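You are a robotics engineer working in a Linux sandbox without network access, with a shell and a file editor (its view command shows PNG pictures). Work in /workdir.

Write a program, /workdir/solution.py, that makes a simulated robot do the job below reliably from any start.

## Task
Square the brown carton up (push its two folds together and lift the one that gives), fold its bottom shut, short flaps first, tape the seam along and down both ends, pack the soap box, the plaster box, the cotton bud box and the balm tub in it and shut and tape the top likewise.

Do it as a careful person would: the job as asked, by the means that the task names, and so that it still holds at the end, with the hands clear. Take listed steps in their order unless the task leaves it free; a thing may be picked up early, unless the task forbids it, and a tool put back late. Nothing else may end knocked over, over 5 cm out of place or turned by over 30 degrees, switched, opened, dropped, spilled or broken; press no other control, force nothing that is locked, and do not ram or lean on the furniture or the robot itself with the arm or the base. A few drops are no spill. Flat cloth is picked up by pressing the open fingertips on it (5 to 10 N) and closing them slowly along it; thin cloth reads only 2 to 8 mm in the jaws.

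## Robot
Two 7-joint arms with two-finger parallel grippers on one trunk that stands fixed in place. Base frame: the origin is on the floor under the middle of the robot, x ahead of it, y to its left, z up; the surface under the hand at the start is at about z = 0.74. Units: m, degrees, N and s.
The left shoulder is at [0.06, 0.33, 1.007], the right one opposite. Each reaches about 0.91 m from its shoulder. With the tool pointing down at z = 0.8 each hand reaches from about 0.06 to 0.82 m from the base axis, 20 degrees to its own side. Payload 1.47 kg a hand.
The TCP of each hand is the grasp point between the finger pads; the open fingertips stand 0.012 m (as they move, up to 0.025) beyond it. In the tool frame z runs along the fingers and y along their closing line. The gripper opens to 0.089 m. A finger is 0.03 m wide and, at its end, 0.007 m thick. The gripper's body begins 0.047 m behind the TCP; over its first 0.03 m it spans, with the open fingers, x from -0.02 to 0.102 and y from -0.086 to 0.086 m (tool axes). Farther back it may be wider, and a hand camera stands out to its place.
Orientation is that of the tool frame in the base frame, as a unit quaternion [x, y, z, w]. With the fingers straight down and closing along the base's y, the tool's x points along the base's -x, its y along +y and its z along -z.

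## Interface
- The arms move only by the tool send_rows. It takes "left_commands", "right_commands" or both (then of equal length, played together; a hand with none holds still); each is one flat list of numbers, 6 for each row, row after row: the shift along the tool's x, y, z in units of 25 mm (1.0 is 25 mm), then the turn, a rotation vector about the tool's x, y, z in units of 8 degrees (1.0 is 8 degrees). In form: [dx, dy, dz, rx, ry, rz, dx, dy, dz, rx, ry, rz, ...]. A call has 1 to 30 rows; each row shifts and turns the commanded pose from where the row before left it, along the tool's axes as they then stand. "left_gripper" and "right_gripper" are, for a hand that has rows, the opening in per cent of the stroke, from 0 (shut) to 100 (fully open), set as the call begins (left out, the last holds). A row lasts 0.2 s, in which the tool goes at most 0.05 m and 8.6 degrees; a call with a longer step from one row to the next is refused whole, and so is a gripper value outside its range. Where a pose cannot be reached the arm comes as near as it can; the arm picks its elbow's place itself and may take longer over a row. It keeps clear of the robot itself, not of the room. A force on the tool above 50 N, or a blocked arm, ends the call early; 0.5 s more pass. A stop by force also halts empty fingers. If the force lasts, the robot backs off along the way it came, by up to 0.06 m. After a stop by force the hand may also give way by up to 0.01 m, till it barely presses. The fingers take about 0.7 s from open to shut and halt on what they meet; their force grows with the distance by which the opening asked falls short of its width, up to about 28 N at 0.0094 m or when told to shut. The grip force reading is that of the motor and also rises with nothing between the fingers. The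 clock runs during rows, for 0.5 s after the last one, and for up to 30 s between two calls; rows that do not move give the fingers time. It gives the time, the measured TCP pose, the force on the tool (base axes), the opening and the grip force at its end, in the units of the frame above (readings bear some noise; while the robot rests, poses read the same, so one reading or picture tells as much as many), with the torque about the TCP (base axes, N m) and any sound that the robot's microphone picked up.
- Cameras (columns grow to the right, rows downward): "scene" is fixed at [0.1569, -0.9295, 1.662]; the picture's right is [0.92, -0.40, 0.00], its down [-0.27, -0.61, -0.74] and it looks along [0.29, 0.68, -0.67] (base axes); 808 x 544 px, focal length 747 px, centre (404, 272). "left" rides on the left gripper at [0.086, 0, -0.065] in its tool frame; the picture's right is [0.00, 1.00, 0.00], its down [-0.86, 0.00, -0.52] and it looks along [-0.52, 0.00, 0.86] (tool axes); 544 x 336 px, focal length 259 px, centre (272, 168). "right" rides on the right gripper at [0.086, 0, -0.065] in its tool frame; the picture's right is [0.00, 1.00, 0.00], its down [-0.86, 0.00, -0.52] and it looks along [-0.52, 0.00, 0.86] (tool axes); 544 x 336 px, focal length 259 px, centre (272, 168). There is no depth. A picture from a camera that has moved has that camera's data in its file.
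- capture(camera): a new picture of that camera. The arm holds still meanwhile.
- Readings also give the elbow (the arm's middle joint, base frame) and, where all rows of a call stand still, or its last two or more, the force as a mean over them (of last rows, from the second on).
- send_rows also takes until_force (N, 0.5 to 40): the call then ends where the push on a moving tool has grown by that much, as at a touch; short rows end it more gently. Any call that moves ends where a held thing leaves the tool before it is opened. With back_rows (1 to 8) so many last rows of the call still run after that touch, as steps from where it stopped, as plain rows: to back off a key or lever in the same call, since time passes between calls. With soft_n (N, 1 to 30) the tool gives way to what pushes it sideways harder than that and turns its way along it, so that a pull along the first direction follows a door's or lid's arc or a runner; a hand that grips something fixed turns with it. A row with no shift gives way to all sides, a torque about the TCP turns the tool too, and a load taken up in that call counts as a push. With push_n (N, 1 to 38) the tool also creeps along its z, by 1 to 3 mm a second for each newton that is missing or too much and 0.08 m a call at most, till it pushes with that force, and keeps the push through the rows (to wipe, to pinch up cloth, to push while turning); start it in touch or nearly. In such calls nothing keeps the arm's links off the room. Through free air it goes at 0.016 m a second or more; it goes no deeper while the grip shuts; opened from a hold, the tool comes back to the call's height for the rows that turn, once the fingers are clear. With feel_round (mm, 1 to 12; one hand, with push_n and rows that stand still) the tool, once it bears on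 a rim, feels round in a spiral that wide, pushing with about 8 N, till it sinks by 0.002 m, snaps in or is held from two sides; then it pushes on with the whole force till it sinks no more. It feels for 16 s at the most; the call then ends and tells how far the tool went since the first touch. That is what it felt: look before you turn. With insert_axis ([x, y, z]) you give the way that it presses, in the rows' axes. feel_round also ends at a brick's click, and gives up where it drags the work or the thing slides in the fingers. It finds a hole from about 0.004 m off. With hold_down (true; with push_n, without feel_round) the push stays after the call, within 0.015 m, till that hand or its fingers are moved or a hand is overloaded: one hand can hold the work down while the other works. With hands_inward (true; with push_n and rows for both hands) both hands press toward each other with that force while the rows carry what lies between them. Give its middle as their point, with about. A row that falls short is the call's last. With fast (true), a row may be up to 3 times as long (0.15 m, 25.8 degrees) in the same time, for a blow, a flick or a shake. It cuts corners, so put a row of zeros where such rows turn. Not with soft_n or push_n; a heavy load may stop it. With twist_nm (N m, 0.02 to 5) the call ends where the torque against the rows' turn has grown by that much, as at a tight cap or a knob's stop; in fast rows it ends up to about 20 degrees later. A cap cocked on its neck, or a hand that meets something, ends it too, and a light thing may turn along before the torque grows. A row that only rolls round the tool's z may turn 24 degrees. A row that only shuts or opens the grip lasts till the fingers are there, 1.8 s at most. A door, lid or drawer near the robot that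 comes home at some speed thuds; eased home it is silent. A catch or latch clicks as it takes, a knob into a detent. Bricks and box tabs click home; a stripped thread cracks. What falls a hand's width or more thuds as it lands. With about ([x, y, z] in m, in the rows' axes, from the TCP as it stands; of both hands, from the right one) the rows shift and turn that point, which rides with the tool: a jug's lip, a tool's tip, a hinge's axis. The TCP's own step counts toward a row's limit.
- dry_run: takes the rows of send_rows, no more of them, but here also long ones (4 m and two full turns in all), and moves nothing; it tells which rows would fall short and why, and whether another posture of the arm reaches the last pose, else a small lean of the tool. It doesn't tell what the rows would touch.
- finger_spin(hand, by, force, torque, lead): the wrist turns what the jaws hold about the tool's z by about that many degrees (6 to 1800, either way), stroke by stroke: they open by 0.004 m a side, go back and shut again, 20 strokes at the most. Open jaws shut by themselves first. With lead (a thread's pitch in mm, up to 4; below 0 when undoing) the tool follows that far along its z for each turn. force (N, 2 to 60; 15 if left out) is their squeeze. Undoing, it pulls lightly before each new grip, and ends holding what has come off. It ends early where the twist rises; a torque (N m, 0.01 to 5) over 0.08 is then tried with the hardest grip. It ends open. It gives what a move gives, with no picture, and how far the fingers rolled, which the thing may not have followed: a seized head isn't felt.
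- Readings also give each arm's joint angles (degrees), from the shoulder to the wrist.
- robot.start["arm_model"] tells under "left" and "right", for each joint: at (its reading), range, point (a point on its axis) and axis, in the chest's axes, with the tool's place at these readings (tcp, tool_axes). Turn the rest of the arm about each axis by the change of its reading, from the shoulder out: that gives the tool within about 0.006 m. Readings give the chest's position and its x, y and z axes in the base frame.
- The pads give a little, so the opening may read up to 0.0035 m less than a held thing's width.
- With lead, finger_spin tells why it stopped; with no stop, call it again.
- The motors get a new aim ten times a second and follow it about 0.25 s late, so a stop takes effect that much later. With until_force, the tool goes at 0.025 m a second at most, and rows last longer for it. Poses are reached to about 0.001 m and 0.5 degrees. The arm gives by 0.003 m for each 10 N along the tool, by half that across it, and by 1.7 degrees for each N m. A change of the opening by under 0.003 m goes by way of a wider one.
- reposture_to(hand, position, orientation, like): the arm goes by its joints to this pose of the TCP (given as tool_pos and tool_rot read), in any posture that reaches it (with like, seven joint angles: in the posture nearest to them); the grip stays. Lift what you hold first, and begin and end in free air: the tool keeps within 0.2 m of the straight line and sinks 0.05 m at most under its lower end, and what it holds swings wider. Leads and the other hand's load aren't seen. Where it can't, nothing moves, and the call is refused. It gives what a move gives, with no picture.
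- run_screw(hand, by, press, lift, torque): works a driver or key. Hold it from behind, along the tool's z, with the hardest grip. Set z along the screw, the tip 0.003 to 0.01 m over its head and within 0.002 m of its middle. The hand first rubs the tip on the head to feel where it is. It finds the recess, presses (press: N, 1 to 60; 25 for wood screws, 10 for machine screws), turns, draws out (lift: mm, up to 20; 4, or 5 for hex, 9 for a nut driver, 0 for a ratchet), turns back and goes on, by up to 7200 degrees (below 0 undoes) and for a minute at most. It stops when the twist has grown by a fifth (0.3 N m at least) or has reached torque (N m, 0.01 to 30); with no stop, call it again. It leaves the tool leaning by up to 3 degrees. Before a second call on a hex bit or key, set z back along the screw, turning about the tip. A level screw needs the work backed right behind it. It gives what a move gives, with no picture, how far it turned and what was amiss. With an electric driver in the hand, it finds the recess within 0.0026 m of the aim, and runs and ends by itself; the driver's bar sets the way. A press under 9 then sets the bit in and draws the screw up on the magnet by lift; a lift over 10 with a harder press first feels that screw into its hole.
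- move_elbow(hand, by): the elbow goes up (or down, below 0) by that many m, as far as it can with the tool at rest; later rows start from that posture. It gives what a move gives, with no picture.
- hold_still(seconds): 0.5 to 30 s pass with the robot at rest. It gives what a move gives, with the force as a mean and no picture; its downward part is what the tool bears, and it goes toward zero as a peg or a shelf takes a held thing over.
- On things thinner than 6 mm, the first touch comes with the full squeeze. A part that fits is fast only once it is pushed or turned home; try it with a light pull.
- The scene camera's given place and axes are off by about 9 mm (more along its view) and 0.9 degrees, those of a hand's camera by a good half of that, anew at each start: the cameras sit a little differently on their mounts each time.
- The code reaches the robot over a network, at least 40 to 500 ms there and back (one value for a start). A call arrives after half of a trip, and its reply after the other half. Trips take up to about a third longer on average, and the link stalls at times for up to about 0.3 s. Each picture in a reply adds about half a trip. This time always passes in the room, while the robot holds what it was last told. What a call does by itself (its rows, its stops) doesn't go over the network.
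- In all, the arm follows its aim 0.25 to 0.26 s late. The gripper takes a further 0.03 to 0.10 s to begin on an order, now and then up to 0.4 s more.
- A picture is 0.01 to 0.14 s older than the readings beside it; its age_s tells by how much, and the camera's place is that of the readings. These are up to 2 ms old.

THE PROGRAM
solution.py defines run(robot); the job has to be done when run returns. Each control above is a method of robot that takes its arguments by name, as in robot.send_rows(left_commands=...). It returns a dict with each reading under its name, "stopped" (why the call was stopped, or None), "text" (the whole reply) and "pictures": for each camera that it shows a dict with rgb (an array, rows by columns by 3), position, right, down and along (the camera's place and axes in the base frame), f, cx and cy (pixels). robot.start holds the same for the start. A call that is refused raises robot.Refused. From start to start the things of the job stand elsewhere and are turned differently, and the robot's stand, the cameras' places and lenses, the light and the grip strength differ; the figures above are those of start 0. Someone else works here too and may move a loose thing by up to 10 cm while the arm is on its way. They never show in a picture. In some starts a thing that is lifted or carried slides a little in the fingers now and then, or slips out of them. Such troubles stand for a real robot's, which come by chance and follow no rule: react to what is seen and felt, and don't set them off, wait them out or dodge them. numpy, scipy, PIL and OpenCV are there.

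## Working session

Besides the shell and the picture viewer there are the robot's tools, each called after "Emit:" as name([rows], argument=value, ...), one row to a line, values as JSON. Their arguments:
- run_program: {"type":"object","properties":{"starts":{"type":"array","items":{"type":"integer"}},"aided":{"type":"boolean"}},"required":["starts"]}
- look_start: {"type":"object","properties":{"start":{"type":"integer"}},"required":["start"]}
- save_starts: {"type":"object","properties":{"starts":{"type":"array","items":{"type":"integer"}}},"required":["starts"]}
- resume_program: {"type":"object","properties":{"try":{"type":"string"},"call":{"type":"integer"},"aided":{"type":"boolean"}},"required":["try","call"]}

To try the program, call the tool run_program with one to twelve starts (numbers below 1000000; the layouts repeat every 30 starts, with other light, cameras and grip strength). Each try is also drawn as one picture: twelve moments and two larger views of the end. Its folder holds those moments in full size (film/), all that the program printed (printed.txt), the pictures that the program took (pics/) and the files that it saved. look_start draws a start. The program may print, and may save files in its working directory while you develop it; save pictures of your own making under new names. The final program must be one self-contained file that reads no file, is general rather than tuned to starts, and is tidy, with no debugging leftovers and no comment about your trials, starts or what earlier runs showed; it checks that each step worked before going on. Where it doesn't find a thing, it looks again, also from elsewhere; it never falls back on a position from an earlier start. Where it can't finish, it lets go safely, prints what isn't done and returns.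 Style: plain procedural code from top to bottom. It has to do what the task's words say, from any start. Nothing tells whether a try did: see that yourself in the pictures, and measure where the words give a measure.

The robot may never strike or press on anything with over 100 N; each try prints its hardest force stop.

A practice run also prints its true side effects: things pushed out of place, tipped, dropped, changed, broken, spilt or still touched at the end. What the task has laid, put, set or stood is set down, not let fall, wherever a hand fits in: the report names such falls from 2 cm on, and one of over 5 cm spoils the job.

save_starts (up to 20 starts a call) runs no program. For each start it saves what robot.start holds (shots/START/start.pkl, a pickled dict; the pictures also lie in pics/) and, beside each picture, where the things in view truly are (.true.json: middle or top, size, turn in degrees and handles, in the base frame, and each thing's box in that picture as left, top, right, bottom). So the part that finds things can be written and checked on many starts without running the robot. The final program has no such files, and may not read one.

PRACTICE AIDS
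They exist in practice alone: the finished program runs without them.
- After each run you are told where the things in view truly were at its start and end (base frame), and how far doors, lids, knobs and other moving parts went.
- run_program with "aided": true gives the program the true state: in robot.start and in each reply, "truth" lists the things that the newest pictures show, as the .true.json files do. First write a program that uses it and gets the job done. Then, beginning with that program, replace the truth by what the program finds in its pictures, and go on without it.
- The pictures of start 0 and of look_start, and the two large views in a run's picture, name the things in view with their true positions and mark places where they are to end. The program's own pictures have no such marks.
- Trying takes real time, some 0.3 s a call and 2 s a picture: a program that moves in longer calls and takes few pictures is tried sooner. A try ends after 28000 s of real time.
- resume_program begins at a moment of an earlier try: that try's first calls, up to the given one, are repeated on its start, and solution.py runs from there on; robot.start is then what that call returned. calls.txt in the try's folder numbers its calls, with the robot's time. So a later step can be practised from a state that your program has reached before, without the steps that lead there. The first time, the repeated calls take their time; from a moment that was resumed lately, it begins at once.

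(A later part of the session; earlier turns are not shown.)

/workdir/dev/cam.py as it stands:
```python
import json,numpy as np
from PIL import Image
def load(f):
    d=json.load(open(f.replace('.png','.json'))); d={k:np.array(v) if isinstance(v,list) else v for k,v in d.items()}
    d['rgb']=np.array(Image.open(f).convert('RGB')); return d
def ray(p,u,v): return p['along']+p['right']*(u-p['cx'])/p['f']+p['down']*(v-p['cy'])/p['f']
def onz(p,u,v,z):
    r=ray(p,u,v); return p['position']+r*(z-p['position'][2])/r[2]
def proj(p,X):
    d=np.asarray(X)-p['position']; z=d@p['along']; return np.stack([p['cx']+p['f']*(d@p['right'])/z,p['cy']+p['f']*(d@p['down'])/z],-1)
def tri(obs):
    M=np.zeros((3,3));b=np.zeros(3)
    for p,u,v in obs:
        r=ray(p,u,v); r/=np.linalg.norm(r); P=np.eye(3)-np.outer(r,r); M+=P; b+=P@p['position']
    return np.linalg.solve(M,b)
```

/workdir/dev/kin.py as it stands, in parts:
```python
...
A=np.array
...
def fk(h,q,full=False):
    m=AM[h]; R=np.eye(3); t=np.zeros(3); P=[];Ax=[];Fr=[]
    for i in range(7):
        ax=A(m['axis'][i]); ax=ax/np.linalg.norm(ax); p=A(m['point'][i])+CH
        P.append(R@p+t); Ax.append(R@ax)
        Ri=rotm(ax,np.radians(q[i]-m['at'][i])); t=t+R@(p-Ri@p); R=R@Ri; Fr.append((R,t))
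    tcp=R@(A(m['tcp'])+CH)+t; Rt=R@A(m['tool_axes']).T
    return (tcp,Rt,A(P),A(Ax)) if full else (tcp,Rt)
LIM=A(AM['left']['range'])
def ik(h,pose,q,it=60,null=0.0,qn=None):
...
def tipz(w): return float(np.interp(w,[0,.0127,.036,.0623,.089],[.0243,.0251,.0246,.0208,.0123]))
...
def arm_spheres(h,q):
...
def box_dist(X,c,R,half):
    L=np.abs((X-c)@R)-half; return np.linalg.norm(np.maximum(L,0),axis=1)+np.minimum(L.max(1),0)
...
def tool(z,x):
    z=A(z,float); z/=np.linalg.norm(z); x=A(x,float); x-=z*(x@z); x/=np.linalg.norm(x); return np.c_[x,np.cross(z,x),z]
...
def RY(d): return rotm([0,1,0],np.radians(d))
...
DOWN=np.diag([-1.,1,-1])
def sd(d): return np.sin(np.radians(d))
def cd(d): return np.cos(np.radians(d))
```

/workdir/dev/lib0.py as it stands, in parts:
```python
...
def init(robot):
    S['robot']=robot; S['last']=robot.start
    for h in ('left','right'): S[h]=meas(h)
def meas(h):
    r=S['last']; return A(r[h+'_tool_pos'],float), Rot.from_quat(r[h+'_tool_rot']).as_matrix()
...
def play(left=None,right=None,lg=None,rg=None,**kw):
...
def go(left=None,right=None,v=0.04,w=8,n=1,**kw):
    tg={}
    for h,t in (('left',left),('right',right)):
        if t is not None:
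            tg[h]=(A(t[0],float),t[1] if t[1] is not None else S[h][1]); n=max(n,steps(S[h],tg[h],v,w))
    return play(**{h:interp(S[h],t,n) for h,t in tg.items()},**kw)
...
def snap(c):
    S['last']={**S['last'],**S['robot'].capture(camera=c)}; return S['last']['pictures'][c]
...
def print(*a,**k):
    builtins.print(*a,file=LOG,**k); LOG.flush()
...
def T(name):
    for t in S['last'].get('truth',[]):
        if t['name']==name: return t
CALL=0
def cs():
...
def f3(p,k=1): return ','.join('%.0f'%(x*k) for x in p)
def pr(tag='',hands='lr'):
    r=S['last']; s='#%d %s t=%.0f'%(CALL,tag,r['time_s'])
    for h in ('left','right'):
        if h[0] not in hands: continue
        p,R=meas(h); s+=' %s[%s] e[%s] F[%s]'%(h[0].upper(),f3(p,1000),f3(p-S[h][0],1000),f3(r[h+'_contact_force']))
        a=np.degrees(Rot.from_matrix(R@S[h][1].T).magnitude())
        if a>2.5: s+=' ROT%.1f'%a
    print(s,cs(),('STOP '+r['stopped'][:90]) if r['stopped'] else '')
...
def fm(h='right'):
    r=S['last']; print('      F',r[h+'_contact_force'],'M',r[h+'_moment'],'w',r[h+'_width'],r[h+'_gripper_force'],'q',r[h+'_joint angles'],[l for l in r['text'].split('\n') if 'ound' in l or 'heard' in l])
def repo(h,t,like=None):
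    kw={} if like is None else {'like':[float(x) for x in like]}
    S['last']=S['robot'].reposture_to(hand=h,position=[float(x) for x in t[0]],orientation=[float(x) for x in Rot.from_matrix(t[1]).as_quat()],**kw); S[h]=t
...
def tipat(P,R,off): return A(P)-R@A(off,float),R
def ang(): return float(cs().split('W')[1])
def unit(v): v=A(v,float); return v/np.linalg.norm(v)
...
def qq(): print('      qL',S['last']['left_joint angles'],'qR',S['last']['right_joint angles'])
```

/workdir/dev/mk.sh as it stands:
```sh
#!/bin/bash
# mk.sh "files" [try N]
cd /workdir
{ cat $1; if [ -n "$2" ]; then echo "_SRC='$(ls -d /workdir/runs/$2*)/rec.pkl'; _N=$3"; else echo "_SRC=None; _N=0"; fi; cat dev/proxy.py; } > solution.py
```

View /workdir/tmp/a.png

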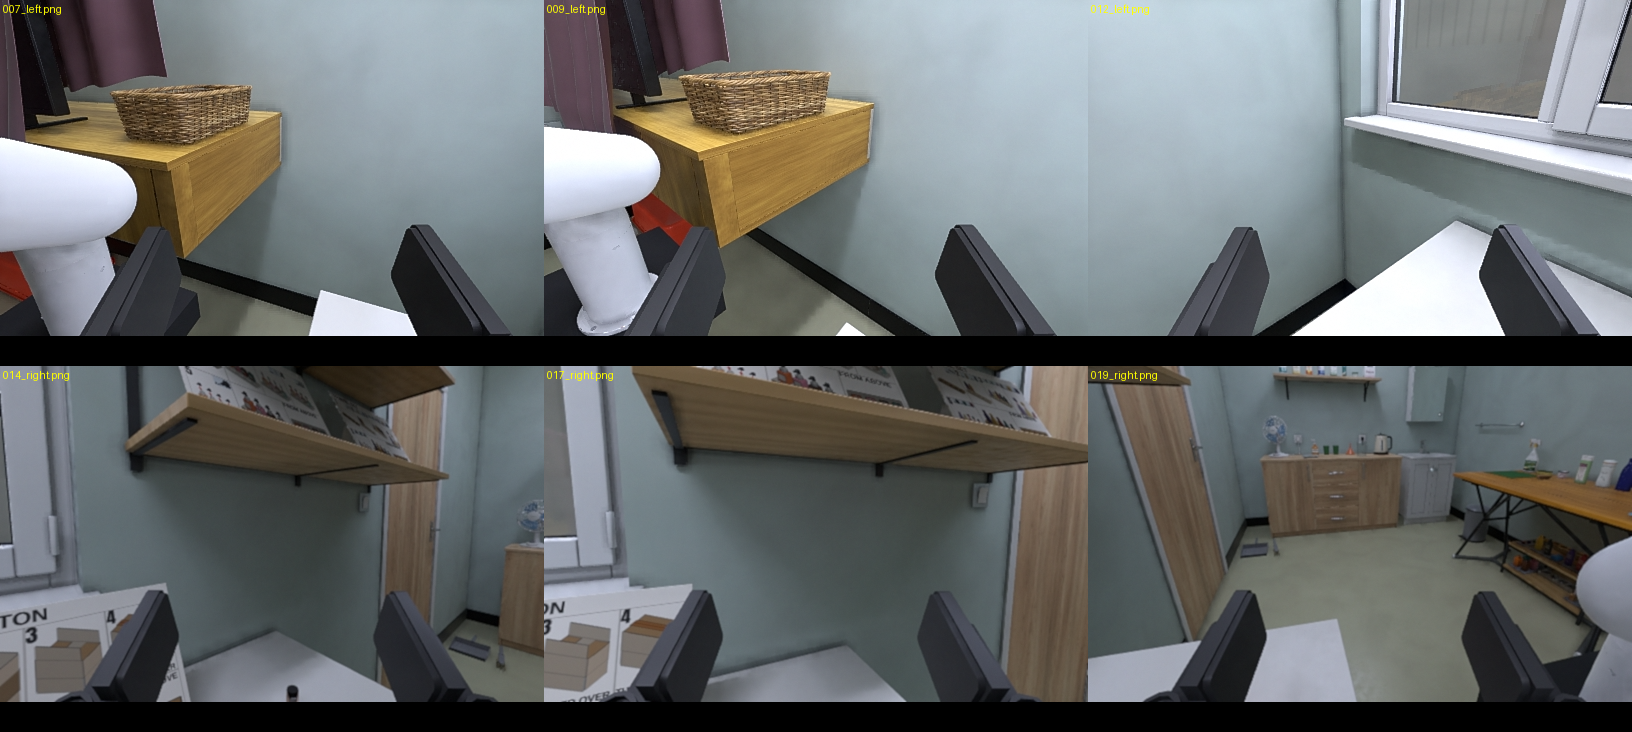

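```bash
cd /workdir; python3 - <<'EOF'
import sys; sys.path.insert(0,'dev')
from cam import *
np.set_printoptions(precision=3,suppress=True)
d='runs/019_start5/pics/'
a=load(d+'007_left.png'); b=load(d+'009_left.png'); c=load(d+'012_left.png'); e=load(d+'014_right.png'); f=load(d+'017_right.png'); g=load(d+'019_right.png')
print('cab top corner',tri([(a,168,163),(b,698-544,153)]))
print('cab top far',tri([(a,281,113),(b,874-544,103)]))
print('cab bottom',tri([(a,184,258),(b,720-544,247)]))
print('basket',tri([(a,112,92),(b,679-544,76)]),tri([(a,250,87),(b,830-544,73)]))
print('table near left',onz(a,321,291,.74),onz(b,846-544,323,.74),'far left',onz(c,1456-1088,222,.74))
print('bracket',tri([(e,134,470-366),(f,680-544,463-366)]),tri([(e,195,420-366),(f,660-544,392-366)]))
print('bracket2',tri([(e,376,465-366),(f,976-544,441-366)]))
print('table far right',onz(e,275,630-366,.74),onz(f,846-544,646-366,.74),'near right',onz(g,1337-1088,620-366,.74))
s=load('start0/pics/000_scene.png')
r=ray(e,188,402-366); 
for z in (1.2,1.22,1.24,1.26): print(z,onz(e,188,402-366,z),onz(s,540,40,z)+[.15,0,0])
print('leaflet top right',tri([(e,165,585-366),(f,692-544,585-366)]))
EOF
```

```text
cab top corner [0.115 0.49  0.997]
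cab top far [0.098 1.14  0.996]
cab bottom [0.11  0.501 0.779]
basket [-0.095  0.572  1.109] [0.075 0.912 1.106]
table near left [0.394 0.557 0.74 ] [0.394 0.56  0.74 ] far left [1.084 0.554 0.74 ]
bracket [ 1.108 -0.265  1.246] [ 0.794 -0.265  1.276]
bracket2 [ 0.812 -0.815  1.282]
table far right [ 1.093 -0.686  0.74 ] [ 1.082 -0.679  0.74 ] near right [ 0.383 -0.677  0.74 ]
1.2 [ 0.565 -0.152  1.2  ] [ 0.879 -0.087  1.2  ]
1.22 [ 0.612 -0.174  1.22 ] [ 0.854 -0.124  1.22 ]
1.24 [ 0.659 -0.195  1.24 ] [ 0.829 -0.16   1.24 ]
1.26 [ 0.707 -0.216  1.26 ] [ 0.804 -0.197  1.26 ]
leaflet top right [ 0.98  -0.281  1.003]
```

```bash
cd /workdir
cat >> dev/kin.py <<'EOF'
def track(h,q,path,sub=2):
    q=A(q,float); out=[]; p0,R0=fk(h,q)
    for p1,R1 in path:
        rv=Rot.from_matrix(R0.T@R1).as_rotvec(); n=int(max(sub,np.linalg.norm(p1-p0)/.02,np.linalg.norm(rv)/.07))
        for k in range(1,n+1):
            p=p0+(p1-p0)*k/n; R=R0@Rot.from_rotvec(rv*k/n).as_matrix()
            for it in range(2):
                pp,RR,P,Ax=fk(h,q,True); e=np.r_[p-pp,Rot.from_matrix(R@RR.T).as_rotvec()]
                J=np.vstack([np.cross(Ax,pp-P).T,Ax.T]); q=q+np.degrees(J.T@np.linalg.solve(J@J.T+1e-4*np.eye(6),e))
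        p0,R0=p1,R1; out.append(q)
    return out
def elbow(h,q): return fk(h,q,True)[2][3]
def smin(h,q):
    p,R,P,Ax=fk(h,q,True); w=p-R[:,2]*.27
    return np.linalg.svd(np.vstack([np.cross(Ax,w-P).T,.3*Ax.T]),compute_uv=False)[-1]
def ikup(h,pose,q):
    """IK, then slide along the null space to the highest elbow"""
    q,e=ik(h,pose,q,100)
    if e>1e-3: return q,e
    for k in range(60):
        p,R,P,Ax=fk(h,q,True); J=np.vstack([np.cross(Ax,p-P).T,Ax.T]); n=np.linalg.svd(J)[2][-1]
        cost=lambda q:-elbow(h,q)[2]+.02*(((q-LIM.mean(1))/(LIM[:,1]-LIM[:,0])*2)**8).sum()
        g=cost(q+n)-cost(q-n)
        if abs(g)<2e-5: break
        q,e=ik(h,pose,q-n*np.clip(g*4000,-6,6),20)
    return q,e
def sidepose(C,e,d,s,half,w=0.0623,a=24):
    n=-s*e; R=tool(cd(a)*n+sd(a)*d,-d)
    return C+s*e*half-R@[0.015,0,tipz(w)],R
X,Y,Z=np.eye(3)
EOF
python3 - <<'EOF'
import sys; sys.path.insert(0,'/workdir/dev')
from kin import *
for cx,cy in ((.371,-.08),(.371,.03),(.571,-.08),(.571,.03)):
  for h,s in (('left',1),('right',-1)):
    C=A([cx,cy,.818]); d=(X-Z)/2**.5
    p0=sidepose(C,Y,d,s,.113)
    path=[sidepose(C+[0,0,min(.1,t*.003)],Y,RY(t)@d,s,.113) for t in range(0,91,10)]
    seen=[]
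    for q5,q6,q7 in ((s*-80,80,0),(s*80,80,0),(s*80,80,s*-100),(s*-80,80,s*100),(s*90,-60,0),(-s*90,-60,0)):
        q,e=ikup(h,p0,[0,0,0,120,q5,q6,q7])
        if e>1e-3 or any(np.abs(q-o)[3:].max()<10 for o in seen): continue
        seen.append(q); Q=track(h,q,path)
        print(cx,cy,h,q.round(),elbow(h,q),'->',Q[-1].round(),elbow(h,Q[-1]),'%.3f'%min(smin(h,x) for x in Q))
EOF
```

```text
0.371 -0.08 left [ -0.  48.   7. 151. -62. -77. -68.] [0.312 0.325 1.165] -> [   0.   37.    5.  122. -110.  -76.   69.] [0.278 0.325 1.21 ] 0.128
0.371 -0.08 left [ 111.   73.  -69.  165.  164.  115. -172.] [0.005 0.045 1.073] -> [ 87.  67. -92. 140. 107. 141. -99.] [0.126 0.064 1.123] 0.126
0.371 -0.08 left [ 109.  -90. -117.  140. -179.   -1.   21.] [0.199 0.592 0.985] -> [ 143.  -51. -131.  118. -136.  -54.   89.] [0.285 0.448 1.163] 0.145
0.371 -0.08 right [ 133.  -49. -166.  143. -106.  -60.  -57.] [ 0.244 -0.508  1.159] -> [ 159.  -39. -175.  119. -130.  -85.   68.] [ 0.271 -0.407  1.203] 0.139
0.371 0.03 left [ 141.  -49. -165.  149.  -93.  -60.  -65.] [0.267 0.48  1.159] -> [ 162.  -38. -172.  121. -125.  -80.   69.] [0.272 0.391 1.207] 0.126
0.371 0.03 left [-25.  48.   4. 149. -89. -70. -65.] [0.29  0.431 1.166] -> [  -8.   37.   -3.  122. -121.  -85.   65.] [0.277 0.364 1.208] 0.141
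0.371 0.03 right [ 100.  -86. -130.  146. -129.   -8.  -42.] [ 0.15  -0.613  0.996] -> [ 148.  -43. -147.  120. -129.  -66.   79.] [ 0.273 -0.427  1.191] 0.073
0.371 0.03 right [-12.  48.   6. 152. -74. -73. -68.] [ 0.308 -0.377  1.165] -> [  -4.   37.    2.  123. -115.  -80.   67.] [ 0.277 -0.343  1.211] 0.133
0.571 -0.08 left [ -1.  59.   4. 103. -78. -65. -29.] [0.337 0.33  1.115] -> [   7.   81.   -7.   29. -103.  -97.  114.] [0.356 0.301 1.   ] 0.005
0.571 -0.08 left [  74.   75.  -71.  127.  149.  110. -172.] [0.185 0.066 1.066] -> [ 51.  64. -71.  96. 112. 128. -86.] [0.269 0.15  1.12 ] 0.146
0.571 -0.08 right [-20.  61.   3.  96. -98. -72. -23.] [ 0.327 -0.421  1.102] -> [  -7.   89.  -13.   14. -101. -112.  115.] [ 0.35  -0.38   0.961] 0.024
0.571 0.03 left [-14.  60.   3. 100. -92. -70. -26.] [0.332 0.394 1.11 ] -> [  -3.   83.   -8.   25. -106. -106.  112.] [0.356 0.353 0.99 ] 0.002
0.571 0.03 right [  70.   80.  -73.  128.  149.  119. -172.] [ 0.208 -0.075  1.045] -> [ 47.  68. -75.  95. 113. 136. -88.] [ 0.285 -0.161  1.104] 0.142
0.571 0.03 right [ -7.  59.   4. 102. -85. -67. -28.] [ 0.336 -0.36   1.115] -> [   2.   81.   -7.   29. -105. -101.  112.] [ 0.358 -0.324  1.   ] 0.006
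```

```bash
cd /workdir; cat >> dev/kin.py <<'EOF'
def room(c):
    cx,cy=c; I=np.eye(3); lean=RY(36)
    return {'table':(A([cx+.165,cy-.06,.64]),I,A([.345,.62,.1])),'cab':(A([cx-.756,cy+.8,.89]),I,A([.3,.305,.11])),'basket':(A([cx-.656,cy+.8,1.05]),I,A([.16,.23,.06])),
      'shelf':(A([cx+.39,cy-.735,1.45]),I,A([.2,.5,.19])),'leaflet':(A([cx+.195+.0965,cy-.05,.8725]),lean,A([.003,.26,.164])),
      'goods':(A([cx+.015,cy+.31,.76]),I,A([.12,.12,.02])),'gun':(A([cx+.035,cy-.41,.769]),I,A([.18,.07,.029])),'stand':(A([-.1,0,.64]),I,A([.27,.45,.1]))}
def hand_sph(pose,w):
    t=tipz(w); L=[]
    for s in (-1,1):
        L+=[(x,s*(w/2+.003),z,.006) for x in (-.01,.01) for z in (t-.005,t-.025)]+[(0,s*(w/2+.015),t-.06,.014),(0,s*(.04+w*.38),-.047-w*.2,.012),(0,s*.028,-.07,.026),(0,s*.022,-.105,.033)]
    L+=[(0,0,-.15,.043),(-.042,0,-.106,.022),(.095,0,-.086,.023),(.055,0,-.115,.015)]
    L=A(L); return np.c_[L[:,:3]@pose[1].T+pose[0],L[:,3]]
def body(h,q,w):
    S=arm_spheres(h,q); return S,hand_sph(fk(h,q),w)
def clear(h,q,w,obs):
    S,H=body(h,q,w); B=np.vstack([S[5:],H]); out={}
    for n,(c,R,half) in obs.items(): out[n]=(box_dist(B[:,:3],c,R,half)-B[:,3]).min()
    far=np.vstack([S[19:],H]); near=S[:8]
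    out['self']=(np.linalg.norm(far[:,None,:3]-near[None,:,:3],axis=2)-far[:,None,3]-near[None,:,3]).min()
    return out
def between(qL,qR,wL,wR):
    a=np.vstack(body('left',qL,wL)); b=np.vstack(body('right',qR,wR))
    return (np.linalg.norm(a[:,None,:3]-b[None,:,:3],axis=2)-a[:,None,3]-b[None,:,3]).min()
def margin(Q): Q=A(Q); return np.minimum(Q-LIM[:,0],LIM[:,1]-Q).min(0)
def branches(h,pose):
    out=[]
    for q5,q6 in ((0,70),(80,70),(-80,70),(-80,-60),(0,-50)):
        for q7 in (-120,0,120):
            q,e=ik(h,pose,[15,20,0,120,q5,q6,q7],40)
            if e>1e-3 or any(np.abs(q-o)[4:].max()<70 for o in out): continue
            q,e=ikup(h,pose,q)
            if e>1e-3 or any(np.abs(q-o)[3:].max()<20 for o in out) or abs(q[2])>100: continue
            out.append(q)
    return out
EOF
cat > tmp/s1.py <<'EOF'
import sys; sys.path.insert(0,'/workdir/dev')
from kin import *
def sp(C,e,d,s,half,a,cam,w=.0623):
    n=-s*e; R=tool(cd(a)*n+sd(a)*d,-d*cam)
    return C+s*e*half-R@[0.015*cam,0,tipz(w)],R
h,s='left',1
for a,cam in ((15,1),(24,1),(40,1),(50,-1),(65,-1)):
 for r0 in (-65,-45,-20,0,20):
  res=[]
  for cx,xt in ((.371,.41),(.571,.50)):
    best=(-999,)
    for cy,yt in ((-.005,-.07),):
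      C=A([xt,yt,.818]); obs=room((cx,cy))
      path=[sp(C+[0,0,min(.06,t*.002)],Y,RY(r0+t)@-Z,s,.113,a,cam) for t in range(0,91,15)]
      path[-1]=sp(C+[0,0,.048],Y,RY(r0+90)@-Z,s,.113,a,cam)
      for q in branches(h,path[0]):
        Q=track(h,q,path); m=margin(Q); cl=[clear(h,x,.0623,obs) for x in Q]
        k=min(((c[n],n) for c in cl for n in c)); sm=min(smin(h,x) for x in Q)
        sc=min(m.min()/20,k[0]/.02,sm/.1)
        if sc>best[0]: best=(sc,'J%d %.0f %s %.3f s%.2f q6 %.0f'%(m.argmin()+1,m.min(),k[1],k[0],sm,q[5]))
    res.append('%5.2f %-40s'%best if len(best)>1 else 'none')
  print(a,cam,r0,*res,flush=True)
EOF
time python3 tmp/s1.py
```

```text
15 1 -65 -2.70 J7 -54 goods -0.002 s0.17 q6 81          -1.99 J6 16 goods -0.040 s0.13 q6 -77         
15 1 -45 -2.45 J6 15 goods -0.049 s0.16 q6 -76          -2.46 J6 10 goods -0.049 s0.12 q6 -73         
15 1 -20 -1.80 J6 9 goods -0.036 s0.16 q6 -72           -1.69 J6 4 goods -0.034 s0.11 q6 -72          
15 1 0 -0.28 J7 11 goods -0.006 s0.18 q6 73           -0.28 J7 19 goods -0.006 s0.19 q6 73          
15 1 20 -0.21 J7 33 goods -0.004 s0.19 q6 76           -0.21 J7 41 goods -0.004 s0.19 q6 77          
24 1 -65 -2.22 J6 13 goods -0.044 s0.13 q6 -82          -0.43 J6 18 table -0.009 s0.12 q6 -76         
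24 1 -45 -0.88 J6 17 goods -0.018 s0.14 q6 -73          -0.21 J6 8 goods -0.004 s0.11 q6 -68          
24 1 -20 -0.00 J6 6 goods -0.000 s0.14 q6 -65           -0.09 J6 -2 goods 0.008 s0.08 q6 -64          
24 1 0  0.78 J7 17 goods 0.016 s0.16 q6 63             0.78 J7 25 goods 0.016 s0.17 q6 64           
24 1 20  0.42 J7 40 goods 0.008 s0.18 q6 68             0.42 J7 48 goods 0.008 s0.17 q6 70           
40 1 -65 -0.10 J6 5 goods -0.002 s0.09 q6 -90            0.89 J6 18 table 0.025 s0.10 q6 -77          
40 1 -45  0.75 J6 15 goods 0.033 s0.10 q6 -70            0.15 J5 3 cab 0.006 s0.06 q6 5               
40 1 -20 -0.08 J6 -2 leaflet 0.004 s0.10 q6 -50          0.40 J7 8 table 0.045 s0.14 q6 41            
40 1 0  1.32 J7 33 goods 0.040 s0.13 q6 45             1.31 J7 39 goods 0.040 s0.13 q6 48           
40 1 20  0.32 J4 46 goods 0.006 s0.17 q6 58            -0.69 J2 53 goods -0.014 s0.13 q6 62          
50 -1 -65  0.30 J5 6 goods 0.020 s0.07 q6 60              0.81 J5 16 goods 0.020 s0.09 q6 55           
50 -1 -45  0.79 J5 21 goods 0.023 s0.08 q6 34             0.93 J5 34 goods 0.023 s0.09 q6 33           
50 -1 -20  0.85 J4 32 goods 0.025 s0.08 q6 25             1.02 J4 47 goods 0.025 s0.10 q6 27           
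50 -1 0 -0.00 J4 37 leaflet -0.000 s0.12 q6 37          0.94 J7 42 goods 0.026 s0.09 q6 41           
50 -1 20 -1.07 J7 43 leaflet -0.021 s0.14 q6 55         -1.29 J7 25 goods -0.026 s0.08 q6 60          
65 -1 -65  0.42 J6 9 goods 0.036 s0.04 q6 -86            -0.68 J6 -14 table 0.036 s0.05 q6 -74         
65 -1 -45 -0.99 J6 -20 leaflet 0.034 s0.08 q6 -68         0.41 J5 9 table 0.044 s0.04 q6 17            
65 -1 -20  0.37 J4 33 leaflet 0.020 s0.04 q6 4            0.59 J4 38 table 0.055 s0.06 q6 -2           
65 -1 0 -1.93 J4 38 leaflet -0.039 s0.11 q6 29          0.07 J7 27 goods 0.043 s0.01 q6 35           
65 -1 20 -2.24 J7 38 leaflet -0.045 s0.10 q6 54         -2.01 J7 8 goods -0.040 s0.01 q6 61           
real	0m16.373s
user	0m16.356s
sys	0m0.080s
```

```bash
cd /workdir; cat > tmp/s1.py <<'EOF'
import sys; sys.path.insert(0,'/workdir/dev')
from kin import *
h,s='left',1
for a,r0 in ((35,0),(35,-10),(40,-10)):
  for cx,xt,cy,yt in ((.371,.371,-.005,-.07),(.371,.41,.045,0),(.571,.50,-.055,-.13),(.571,.571,-.005,-.07)):
   for h,s in (('left',1),('right',-1)):
      C=A([xt,yt,.818]); obs=room((cx,cy))
      path=[sidepose(C+[0,0,min(.06,t*.002)],Y,RY(r0+t)@-Z,s,.113,a=a) for t in range(0,91,15)]
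      path[-1]=sidepose(C+[0,0,.048],Y,RY(r0+90)@-Z,s,.113,a=a)
      for q in branches(h,path[0]):
        if q[5]<0: continue
        Q=track(h,q,path); m=margin(Q); cl=[clear(h,x,.0623,obs) for x in Q]
        k=min(((c[n],n) for c in cl for n in c)); sm=min(smin(h,x) for x in Q)
        print(a,r0,xt,yt,h[0],q.round().astype(int),elbow(h,q),Q[-1].round().astype(int),'J%d %.0f %s %.3f s%.2f'%(m.argmin()+1,m.min(),k[1],k[0],sm))
EOF
time python3 tmp/s1.py
```

```text
35 0 0.371 -0.07 l [   9    5   11  151   91   50 -150] [0.136 0.308 1.294] [  1  36   5 119  61 100 -67] J7 25 goods 0.038 s0.13
35 0 0.371 -0.07 r [  -5    3   -4  153   67   62 -153] [ 0.129 -0.339  1.296] [ -7  37  -5 116  47 111 -73] J7 22 gun 0.023 s0.14
35 0 0.41 0 l [   0    9    5  146   77   56 -149] [0.155 0.326 1.289] [ -5  41   1 110  55 107 -66] J7 26 goods 0.032 s0.15
35 0 0.41 0 r [   0    9    5  146   77   56 -149] [ 0.155 -0.325  1.289] [ -5  41   1 110  55 107 -66] J7 26 gun 0.023 s0.15
35 0 0.5 -0.13 l [  19   24    2  123   85   49 -139] [0.218 0.272 1.253] [  8  54   2  85  69 105 -52] J7 36 goods 0.041 s0.14
35 0 0.5 -0.13 r [ -19   23    4  125   57   67 -145] [ 0.214 -0.378  1.257] [-17  58   1  77  48 123 -58] J7 30 gun 0.023 s0.12
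35 0 0.571 -0.07 l [   9   31    3  112   74   55 -134] [0.255 0.298 1.23 ] [  0  68   4  61  65 113 -42] J7 41 goods 0.038 s0.09
35 0 0.571 -0.07 r [ -10   31    4  112   61   65 -138] [ 0.253 -0.359  1.232] [-13  71   4  55  56 124 -44] J7 37 gun 0.023 s0.08
35 -10 0.371 -0.07 l [  11    3   11  154  101   47 -164] [0.125 0.308 1.297] [  2  32   5 121  61  95 -73] J7 11 goods 0.042 s0.12
35 -10 0.371 -0.07 r [  -4    1   -5  157   74   59 -166] [ 0.116 -0.338  1.299] [ -6  33  -6 118  47 107 -80] J7 9 gun 0.030 s0.13
35 -10 0.41 0 l [   1    6    5  150   85   53 -163] [0.143 0.324 1.293] [ -4  36   1 113  54 103 -73] J7 12 goods 0.042 s0.14
35 -10 0.41 0 r [   1    6    5  150   85   53 -163] [ 0.143 -0.324  1.293] [ -4  36   1 113  54 103 -73] J7 12 gun 0.042 s0.14
35 -10 0.5 -0.13 l [  23   22    0  126   95   46 -153] [0.207 0.268 1.258] [ 11  50  -1  88  68 102 -60] J7 22 cab 0.042 s0.15
35 -10 0.5 -0.13 r [ -21   20    6  130   63   63 -157] [ 0.202 -0.378  1.264] [-18  53   2  81  45 118 -66] J7 18 gun 0.026 s0.13
35 -10 0.571 -0.07 l [  10   29    3  116   82   51 -148] [0.245 0.295 1.238] [  2  63   2  65  63 110 -52] J7 27 goods 0.042 s0.10
35 -10 0.571 -0.07 r [ -10   28    5  117   68   60 -151] [ 0.242 -0.358  1.241] [-12  66   3  60  54 120 -55] J7 24 gun 0.030 s0.09
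40 -10 0.371 -0.07 l [  14    0   11  154  100   41 -159] [0.11  0.307 1.3  ] [  4  34   4 117  57  98 -72] J7 16 table 0.050 s0.11
40 -10 0.371 -0.07 r [   0   -4   -4  158   73   53 -161] [ 0.094 -0.334  1.303] [ -5  35  -6 115  44 109 -79] J7 14 gun 0.042 s0.12
40 -10 0.41 0 l [   4    3    5  151   85   48 -158] [0.127 0.32  1.297] [ -2  38   1 108  51 105 -72] J7 17 goods 0.045 s0.13
40 -10 0.41 0 r [   4    3    5  151   85   48 -158] [ 0.127 -0.32   1.297] [ -2  38   1 108  51 105 -72] J7 17 gun 0.049 s0.13
40 -10 0.5 -0.13 l [  24   21    2  126   91   40 -148] [0.198 0.267 1.263] [ 11  54   0  81  64 105 -57] J7 27 cab 0.042 s0.14
40 -10 0.5 -0.13 r [ -19   17    7  132   62   58 -155] [ 0.189 -0.368  1.273] [-17  56   3  75  42 121 -65] J7 20 gun 0.038 s0.12
40 -10 0.571 -0.07 l [  12   27    3  117   78   45 -144] [0.235 0.291 1.244] [  2  69   4  54  60 114 -48] J7 31 table 0.050 s0.08
40 -10 0.571 -0.07 r [  -9   25    6  119   66   55 -148] [ 0.231 -0.351  1.25 ] [-11  72   5  48  51 125 -51] J7 27 gun 0.042 s0.06
real	0m4.502s
user	0m4.610s
sys	0m0.056s
```

```bash
cd /workdir; cat >> dev/lib0.py <<'EOF'
# ---- kinematics
def rotm(ax,a):
    x,y,z=ax; K=A([[0,-z,y],[z,0,-x],[-y,x,0]]); return np.eye(3)+np.sin(a)*K+(1-np.cos(a))*K@K
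def fk(h,q):
    m=S['robot'].start['arm_model'][h]; CH=A([0,0,1.007]); R=np.eye(3); t=np.zeros(3); P=[];Ax=[]
    for i in range(7):
        ax=unit(m['axis'][i]); p=A(m['point'][i])+CH
        P.append(R@p+t); Ax.append(R@ax)
        Ri=rotm(ax,np.radians(q[i]-m['at'][i])); t=t+R@(p-Ri@p); R=R@Ri
    tcp=R@(A(m['tcp'])+CH)+t; P=A(P); Ax=A(Ax)
    return tcp,R@A(m['tool_axes']).T,np.vstack([np.cross(Ax,tcp-P).T,0.3*Ax.T]),P[3]
def ik(h,pose,q,it=80):
    L=A(S['robot'].start['arm_model'][h]['range']); q=A(q,float)
    for k in range(it):
        p,R,J,_=fk(h,q); e=np.r_[pose[0]-p,0.3*Rot.from_matrix(pose[1]@R.T).as_rotvec()]
        if np.linalg.norm(e)<2e-4: break
        dq=J.T@np.linalg.solve(J@J.T+1e-4*np.eye(6),e); dq*=min(1,0.3/np.abs(dq).max()); q=np.clip(q+np.degrees(dq),L[:,0]+3,L[:,1]-3)
    return q,np.linalg.norm(e)
def ikup(h,pose,q):
    L=A(S['robot'].start['arm_model'][h]['range']); q,e=ik(h,pose,q)
    cost=lambda q:-fk(h,q)[3][2]+.02*(((q-L.mean(1))/(L[:,1]-L[:,0])*2)**8).sum()
    for k in range(60):
        n=np.linalg.svd(fk(h,q)[2])[2][-1]; g=cost(q+n)-cost(q-n)
        if abs(g)<2e-5 or e>1e-3: break
        q,e=ik(h,pose,q-n*np.clip(g*4000,-6,6),20)
    return q,e
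def swing(h,pose,q5=0,q6=70,q7=0):
    q,e=ikup(h,pose,[15,15,0,120,q5,q6,q7])
    if e>1e-3: print('IK FAIL',h,pose,q,e)
    repo(h,pose,q)
FAR=np.diag([1.,-1,-1])
def sidepose(C,e,d,s,half,w=0.0623,a=38):
    n=-s*e; R=tool(cd(a)*n+sd(a)*d,-d)
    return tipat(C+s*e*half,R,[0.015,0,tipz(w)])
def F(h): return A(S['last'][h+'_contact_force'])
EOF
cat > dev/e3.py <<'EOF'
def square():
    c=A(T('brown carton')['centre']); x=c[0]; yl=c[1]+0.11; yh=c[1]-0.11; yr=yh-0.15
    w=0.040
    def L(y,lean): # leading lower edge of the shut fingers
        R=tool([0,-sd(lean),-cd(lean)],X); return tipat([x,y,0.741+0.014*sd(lean)],R,[0,0.007,0.0243])
    def Rr(y,z,lean): # pad edge of the outer finger
        R=tool([0,sd(lean),-cd(lean)],X); return tipat([x,y,z],R,[0,w/2,0.0246])
    up=lambda p,h:(p[0]+[0,0,h],p[1])
    swing('right',up(Rr(yr-0.015,0.7435,20),0.15)); swing('left',up(L(yl+0.012,10),0.15))
    go(left=up(L(yl+0.012,10),0.03),right=up(Rr(yr-0.015,0.7435,20),0.03),lg=0,rg=w/0.089*100,n=5)
    go(left=L(yl+0.012,10),right=Rr(yr-0.015,0.7435,20),v=0.005); pr('down'); fm(); qq()
    go(left=L(yl-0.012,10),right=Rr(yr+0.009,0.7435,20),n=8); pr('in')
    for k in range(16):
        go(left=(S['left'][0]-[0,0.004,0],None),right=(S['right'][0]+[0,0.004,0],None),n=2)
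        if F('right')[1]<-33 or S['last']['stopped'] or ang()>5: break
    pr('pressed'); fm()
    p,R=meas('left'); yA=(p+R@[0,0.007,0.0243])[1]; p,R=meas('right'); yC=(p+R@[0,w/2,0.0246])[1]; print('folds',yA,yC,yl,yr)
    for k in range(12):
        if ang()>8: break
        go(right=(S['right'][0]+[0,0.0003,0.003],None),n=2); pr('up')
    snap('right')
    th0=ang()+4
    def at(t,pre):
        sh=0.04*t/90
        return L(yA-sh-pre,10+15*min(1,t/70)),Rr(yC-sh+0.15*(1-cd(t))+pre*cd(t),0.7435+0.15*sd(t)-(0.006+pre)*sd(t),20)
    l,r=at(th0,0.005); go(left=l,right=r,n=6); pr('ease')
    for th1 in (30,45,60,70,80):
        P=[at(t,0.005-0.002*t/80) for t in np.linspace(th0,th1,6)[1:]]
        play(left=[p[0] for p in P],right=[p[1] for p in P]); pr('th%d'%th1); th0=th1
    snap('right'); snap('scene')
    S['sq']=(x,yA,yC,w)
def run(robot):
    init(robot)
    square()
EOF
dev/mk.sh "dev/lib0.py dev/e3.py"
```

```text
(no output)
```

Emit:
run_program(starts=[5], aided=true)

```text
start 5: the program ran to its end; ended at 48 s after 32 calls; force stops 1, the hardest at 53 N; side effects: none; picture: runs/020_start5/film.png
truly, at the start (base frame, m): brown carton middle [0.571, -0.005, 0.742], turned -90.0 degrees; soap box middle [0.524, 0.305, 0.761], turned -90.0 degrees; brown carton inside top [0.526, -0.005, 0.818], turned -90.0 degrees; plaster box middle [0.524, 0.215, 0.759], turned -90.0 degrees; cotton bud box middle [0.646, 0.305, 0.763], turned -90.0 degrees; balm tub middle [0.646, 0.215, 0.762], turned -90.0 degrees; brown carton back bottom flap middle [0.482, -0.155, 0.751], turned to 0.0 degrees (shut 90.0, open 0.0); brown carton right bottom flap middle [0.486, -0.19, 0.744], turned to -0.0 degrees (shut 90.0, open 0.0); brown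 carton front bottom flap middle [0.482, -0.005, 0.742], turned to 0.0 degrees (shut 90.0, open 0.0); brown carton left bottom flap middle [0.486, 0.03, 0.748], turned to 0.0 degrees (shut 90.0, open 0.0); brown carton back wall middle [0.571, -0.155, 0.751], turned to 178.0 degrees (shut 90.0, open 0.0); brown carton right wall middle [0.571, -0.19, 0.744], turned to 2.0 degrees (shut 90.0, open 0.0); goods board middle [0.586, 0.26, 0.744], turned -90.0 degrees; brown carton left wall middle [0.571, 0.03, 0.748], turned to 2.0 degrees (shut 90.0, open 0.0); brown carton back top flap middle [0.66, -0.155, 0.751], turned to 0.0 degrees (shut 90.0, open 0.0); brown carton right top flap middle [0.656, -0.19, 0.744], turned to -0.0 degrees (shut 90.0, open 0.0)
truly, at the end (base frame, m): brown carton middle [0.577, -0.017, 0.742], turned -89.0 degrees; soap box middle [0.524, 0.305, 0.761], turned -90.0 degrees; brown carton inside top [0.532, -0.018, 0.818], turned -89.0 degrees; plaster box middle [0.524, 0.215, 0.759], turned -90.0 degrees; cotton bud box middle [0.646, 0.305, 0.763], turned -90.0 degrees; balm tub middle [0.646, 0.215, 0.762], turned -90.0 degrees; brown carton left wall middle [0.576, 0.018, 0.748], turned to 2.0 degrees (shut 90.0, open 0.0); brown carton left top flap middle [0.661, 0.02, 0.748], turned to 0.1 degrees (shut 90.0, open 0.0); brown carton left bottom flap middle [0.491, 0.017, 0.748], turned to 0.1 degrees (shut 90.0, open 0.0); goods board middle [0.586, 0.26, 0.744], turned -90.0 degrees; brown carton front top flap middle [0.666, -0.015, 0.742], turned to 0.3 degrees (shut 90.0, open 0.0); brown carton front bottom flap middle [0.488, -0.018, 0.742], turned to 0.3 degrees (shut 90.0, open 0.0); brown carton right wall middle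 [0.581, -0.202, 0.744], turned to 2.0 degrees (shut 90.0, open 0.0); brown carton back wall middle [0.58, -0.166, 0.751], turned to 178.0 degrees (shut 90.0, open 0.0); brown carton right bottom flap middle [0.496, -0.203, 0.744], turned to -0.1 degrees (shut 90.0, open 0.0); brown carton right top flap middle [0.666, -0.2, 0.744], turned to -0.1 degrees (shut 90.0, open 0.0)
truly, parts that move: brown carton back bottom flap turns from 90 (shut) to 0 (open) degrees: 0 at the start, 0 to 0 on the way, 0 at the end; brown carton right bottom flap turns from 90 (shut) to 0 (open) degrees: -0 at the start, -0.1 to -0 on the way, -0.1 at the end; brown carton front bottom flap turns from 90 (shut) to 0 (open) degrees: 0 at the start, 0 to 0.3 on the way, 0.3 at the end; brown carton left bottom flap turns from 90 (shut) to 0 (open) degrees: 0 at the start, 0 to 0.1 on the way, 0.1 at the end; brown carton back wall turns from 90 (shut) to 0 (open) degrees: 178 at the start, 177.7 to 178 on the way, 178 at the end; brown carton right wall turns from 90 (shut) to 0 (open) degrees: 2 at the start, 2 to 2.3 on the way, 2 at the end; brown carton left wall turns from 90 (shut) to 0 (open) degrees: 2 at the start, 2 to 2.3 on the way, 2 at the end; brown carton back top flap turns from 90 (shut) to 0 (open) degrees: 0 at the start, 0 to 0 on the way, 0 at the end
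```

```bash
cd /workdir; cat runs/020_start5/log.txt | cut -c1-220
```

```text
#4 down t=11 L[570,129,765] e[-1,0,-1] F[-0,-0,0] R[571,-269,773] e[-0,0,-0] F[0,0,0] C[0.571,-0.005,0.742] y-90 t0 W2.0 
      F [0.5, 0.3, 0.2] M [-0.01, 0.0, 0.01] w 0.0405 0.1 q [0.3, 26.4, 0.4, 117.4, 31.5, 40.7, -24.3] []
      qL [16.5, 30.0, 2.9, 113.3, 14.0, 34.1, 7.5] qR [0.3, 26.4, 0.4, 117.4, 31.5, 40.7, -24.3]
#5 in t=14 L[572,112,766] e[1,8,-0] F[0,10,1] R[573,-254,774] e[2,-8,0] F[-0,-10,1] C[0.573,-0.007,0.742] y-90 t0 W2.0 
#11 pressed t=22 L[577,109,767] e[6,29,0] F[0,34,4] ROT2.7 R[573,-250,773] e[2,-29,-0] F[-1,-36,2] ROT2.9 C[0.576,-0.007,0.742] y-91 t0 W2.0 
      F [-1.1, -35.8, 2.0] M [-1.04, 0.23, 0.31] w 0.0465 20.0 q [4.3, 26.2, -0.4, 117.7, 29.3, 38.1, -18.3] []
folds 0.09917211924883942 -0.2621370507719641 0.105 -0.265
#12 up t=23 L[577,109,767] e[6,29,0] F[1,34,4] ROT2.7 R[573,-250,777] e[2,-29,0] F[-0,-35,-1] ROT2.9 C[0.576,-0.007,0.743] y-91 t1 W2.0 
#13 up t=24 L[577,109,767] e[6,29,0] F[1,34,4] ROT2.7 R[573,-250,780] e[2,-29,0] F[-0,-34,0] ROT3.0 C[0.576,-0.007,0.744] y-91 t1 W2.0 
#14 up t=26 L[577,110,767] e[6,29,1] F[0,34,3] ROT2.7 R[574,-250,784] e[3,-29,1] F[-2,-34,1] ROT2.9 C[0.577,-0.007,0.745] y-91 t2 W2.0 
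#15 up t=27 L[577,110,767] e[6,29,1] F[-0,35,3] ROT2.8 R[574,-250,787] e[4,-29,1] F[-1,-35,0] ROT3.0 C[0.577,-0.007,0.746] y-90 t2 W2.0 
#16 up t=28 L[577,110,767] e[6,30,1] F[0,34,5] ROT2.8 R[575,-249,790] e[4,-29,2] F[-0,-35,1] ROT2.9 C[0.577,-0.006,0.747] y-90 t3 W2.0 
#17 up t=29 L[577,110,767] e[6,30,1] F[0,35,4] ROT2.7 R[574,-249,794] e[4,-29,2] F[-1,-35,2] ROT2.9 C[0.577,-0.006,0.748] y-90 t3 W2.0 
#18 up t=30 L[577,110,766] e[6,30,0] F[1,36,5] ROT2.7 R[575,-249,797] e[4,-29,3] F[-1,-35,2] ROT3.0 C[0.577,-0.006,0.749] y-90 t4 W2.0 
#19 up t=31 L[577,110,766] e[6,30,0] F[1,36,3] ROT2.7 R[575,-248,800] e[4,-29,3] F[-1,-36,2] ROT3.0 C[0.577,-0.006,0.75] y-90 t4 W2.0 
#20 up t=32 L[577,110,766] e[6,30,0] F[-1,35,5] ROT2.7 R[575,-248,803] e[4,-29,3] F[-2,-36,3] ROT3.0 C[0.577,-0.006,0.75] y-90 t5 W2.1 
#21 up t=34 L[577,110,766] e[6,30,0] F[1,36,4] ROT2.7 R[575,-248,805] e[4,-29,2] F[-1,-35,3] ROT3.0 C[0.577,-0.006,0.751] y-90 t5 W2.1 
#22 up t=35 L[577,110,766] e[6,30,0] F[0,36,5] ROT2.7 R[575,-247,810] e[4,-29,3] F[-1,-34,4] ROT3.0 C[0.577,-0.006,0.752] y-90 t6 W2.1 
#23 up t=36 L[577,111,766] e[6,30,0] F[0,36,4] ROT2.7 R[575,-247,813] e[4,-29,3] F[-1,-36,3] ROT3.0 C[0.577,-0.006,0.753] y-90 t6 W2.1 
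#25 ease t=38 L[572,111,767] e[1,8,1] F[-1,11,1] R[573,-255,789] e[2,-6,1] F[0,-12,-0] C[0.572,-0.008,0.746] y-90 t2 W2.1 
#26 th30 t=40 L[574,108,766] e[3,13,-0] F[1,15,-0] R[574,-251,846] e[3,-10,3] F[0,-13,2] C[0.574,-0.011,0.763] y-90 t11 W2.2 
#27 th45 t=42 L[574,108,765] e[3,17,-1] F[-0,21,-1] R[575,-243,877] e[4,-18,5] F[-0,-23,6] C[0.575,-0.01,0.772] y-90 t16 W2.2 
#28 th60 t=44 L[575,110,764] e[4,25,-2] F[-1,30,-0] R[578,-229,907] e[8,-27,12] F[-1,-34,13] ROT3.1 C[0.576,-0.005,0.781] y-89 t21 W2.2 
#29 th70 t=46 L[575,111,764] e[4,30,-2] F[-2,36,-1] ROT2.9 R[579,-221,921] e[8,-38,15] F[-1,-46,20] ROT4.1 C[0.577,-0.002,0.786] y-89 t24 W2.3 
#30 th80 t=47 L[575,111,764] e[0,0,0] F[0,-0,-0] R[580,-220,921] e[0,0,0] F[1,-1,-1] C[0.576,-0.009,0.774] y-89 t17 W2.3 STOP stopped in row 2 (right hand): the force on the tool passed its limit at 53 N (the reading
```

```bash
cd /workdir; cat > dev/e5.py <<'EOF'
def run(robot):
    init(robot)
    def L(x,y,z,lean):
        R=tool([0,-sd(lean),-cd(lean)],X); return tipat([x,y,z],R,[0,0.007,0.0243])
    def Rr(x,y,z,lean,w):
        R=tool([0,sd(lean),-cd(lean)],X); return tipat([x,y,z],R,[0,w/2,0.0246] if w else [0,-0.007,0.0243])
    up=lambda p,h:(p[0]+[0,0,h],p[1])
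    c=A(T('brown carton')['centre'])
    swing('right',Rr(c[0],c[1]-.28,0.85,20,0)); swing('left',L(c[0],c[1]+.12,0.85,10))
    for zl,ll,zr,lr,w in ((.7435,10,.7487,20,0),(.7435,10,.7487,20,.04),(.7435,10,.7465,20,0),(.7435,10,.7505,20,0),(.7415,3,.7435,3,0),(.7415,3,.7435,4,.04),(.7415,3,.7487,20,0),(.7455,10,.7487,20,0),(.7435,10,.7435,4,.04),(.7435,10,.7435,0,.04)):
        c=A(T('brown carton')['centre']); x=c[0]; yl=c[1]+0.11; yr=c[1]-0.26
        def P(s,h=0,hr=0): return dict(left=L(x,yl-s,zl+h,ll),right=Rr(x,yr+s,zr+h+hr,lr,w))
        go(**P(-0.012,0.02),lg=0,rg=w/0.089*100,n=5); go(**P(-0.012),v=0.005); go(**P(0.012),n=8); go(**P(0.012,0,0.008),n=4)
        out=[]
        for s in np.arange(0.015,0.040,0.003):
            if ang()>3.5: break
            go(**P(s,0,0.008),n=2); out.append('%.0f:%.1f'%(F('left')[1],ang()))
            if F('left')[1]>40 or S['last']['stopped']: break
        p,R=meas('left'); a=(p+R@[0,0.007,0.0243]); p,R=meas('right'); b=p+R@([0,w/2,0.0246] if w else [0,-0.007,0.0243])
        print(CALL,zl,ll,zr,lr,w,'|',*out,'| edges',f3(a,1e4),f3(b,1e4),cs())
        go(**P(0.005,0,0.008),n=6); go(**P(0.005),n=3); go(**P(-0.012),n=4); go(**P(-0.012,0.03),n=3)
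        if ang()>2.05:
            w0=ang()
            go(right=Rr(x,yr+0.04,0.78,0,0),rg=0,n=4); go(right=Rr(x,yr+0.04,0.747,0,0),v=0.008); go(right=Rr(x,yr+0.04,0.78,0,0),n=3); print('   flattened',w0,ang())
EOF
dev/mk.sh "dev/lib0.py dev/e5.py"
```

```text
(no output)
```

Emit:
run_program(starts=[5], aided=true)

```text
start 5: the program ran to its end; ended at 205 s after 128 calls; force stops 1, the hardest at 50 N; side effects: none; picture: runs/021_start5/film.png
truly, at the start (base frame, m): brown carton middle [0.571, -0.005, 0.742], turned -90.0 degrees; soap box middle [0.524, 0.305, 0.761], turned -90.0 degrees; brown carton inside top [0.526, -0.005, 0.818], turned -90.0 degrees; plaster box middle [0.524, 0.215, 0.759], turned -90.0 degrees; cotton bud box middle [0.646, 0.305, 0.763], turned -90.0 degrees; balm tub middle [0.646, 0.215, 0.762], turned -90.0 degrees; brown carton back bottom flap middle [0.482, -0.155, 0.751], turned to 0.0 degrees (shut 90.0, open 0.0); brown carton right bottom flap middle [0.486, -0.19, 0.744], turned to -0.0 degrees (shut 90.0, open 0.0); brown carton front bottom flap middle [0.482, -0.005, 0.742], turned to 0.0 degrees (shut 90.0, open 0.0); brown carton left bottom flap middle [0.486, 0.03, 0.748], turned to 0.0 degrees (shut 90.0, open 0.0); brown carton back wall middle [0.571, -0.155, 0.751], turned to 178.0 degrees (shut 90.0, open 0.0); brown carton right wall middle [0.571, -0.19, 0.744], turned to 2.0 degrees (shut 90.0, open 0.0); goods board middle [0.586, 0.26, 0.744], turned -90.0 degrees; brown carton left wall middle [0.571, 0.03, 0.748], turned to 2.0 degrees (shut 90.0, open 0.0); brown carton back top flap middle [0.66, -0.155, 0.751], turned to 0.0 degrees (shut 90.0, open 0.0);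 brown carton right top flap middle [0.656, -0.19, 0.744], turned to -0.0 degrees (shut 90.0, open 0.0)
truly, at the end (base frame, m): brown carton middle [0.574, 0.035, 0.742], turned -89.0 degrees; soap box middle [0.524, 0.317, 0.761], turned -91.0 degrees; brown carton inside top [0.53, 0.035, 0.818], turned -89.0 degrees; plaster box middle [0.523, 0.227, 0.759], turned -91.0 degrees; cotton bud box middle [0.646, 0.315, 0.763], turned -91.0 degrees; balm tub middle [0.644, 0.225, 0.762], turned -91.0 degrees; brown carton right wall middle [0.577, -0.15, 0.744], turned to 2.0 degrees (shut 90.0, open 0.0); brown carton left wall middle [0.574, 0.07, 0.748], turned to 2.0 degrees (shut 90.0, open 0.0); brown carton back wall middle [0.576, -0.115, 0.751], turned to 178.0 degrees (shut 90.0, open 0.0); goods board middle [0.585, 0.271, 0.744], turned -91.0 degrees; brown carton right bottom flap middle [0.492, -0.151, 0.744], turned to 0.1 degrees (shut 90.0, open 0.0); brown carton right top flap middle [0.662, -0.149, 0.745], turned to 0.4 degrees (shut 90.0, open 0.0); brown carton left top flap middle [0.659, 0.071, 0.748], turned to -0.1 degrees (shut 90.0, open 0.0); brown carton left bottom flap middle [0.489, 0.069, 0.748], turned to 0.0 degrees (shut 90.0, open 0.0); brown carton back bottom flap middle [0.487, -0.116, 0.751], turned to 0.1 degrees (shut 90.0, open 0.0); brown carton back top flap middle [0.665, -0.113, 0.751], turned to 0.0 degrees (shut 90.0, open 0.0)
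truly, parts that move: brown carton back bottom flap turns from 90 (shut) to 0 (open) degrees: 0 at the start, 0 to 0.1 on the way, 0.1 at the end; brown carton right bottom flap turns from 90 (shut) to 0 (open) degrees: -0 at the start, -0 to 0.1 on the way, 0.1 at the end; brown carton front bottom flap turns from 90 (shut) to 0 (open) degrees: 0 at the start, 0 to 0.1 on the way, 0.1 at the end; brown carton left bottom flap turns from 90 (shut) to 0 (open) degrees: 0 at the start, 0 to 0 on the way, 0 at the end; brown carton back wall turns from 90 (shut) to 0 (open) degrees: 178 at the start, 174.4 to 178 on the way, 178 at the end; brown carton right wall turns from 90 (shut) to 0 (open) degrees: 2 at the start, 2 to 5.6 on the way, 2 at the end; brown carton left wall turns from 90 (shut) to 0 (open) degrees: 2 at the start, 2 to 5.6 on the way, 2 at the end; brown carton back top flap turns from 90 (shut) to 0 (open) degrees: 0 at the start, 0 to 0.1 on the way, 0 at the end
```

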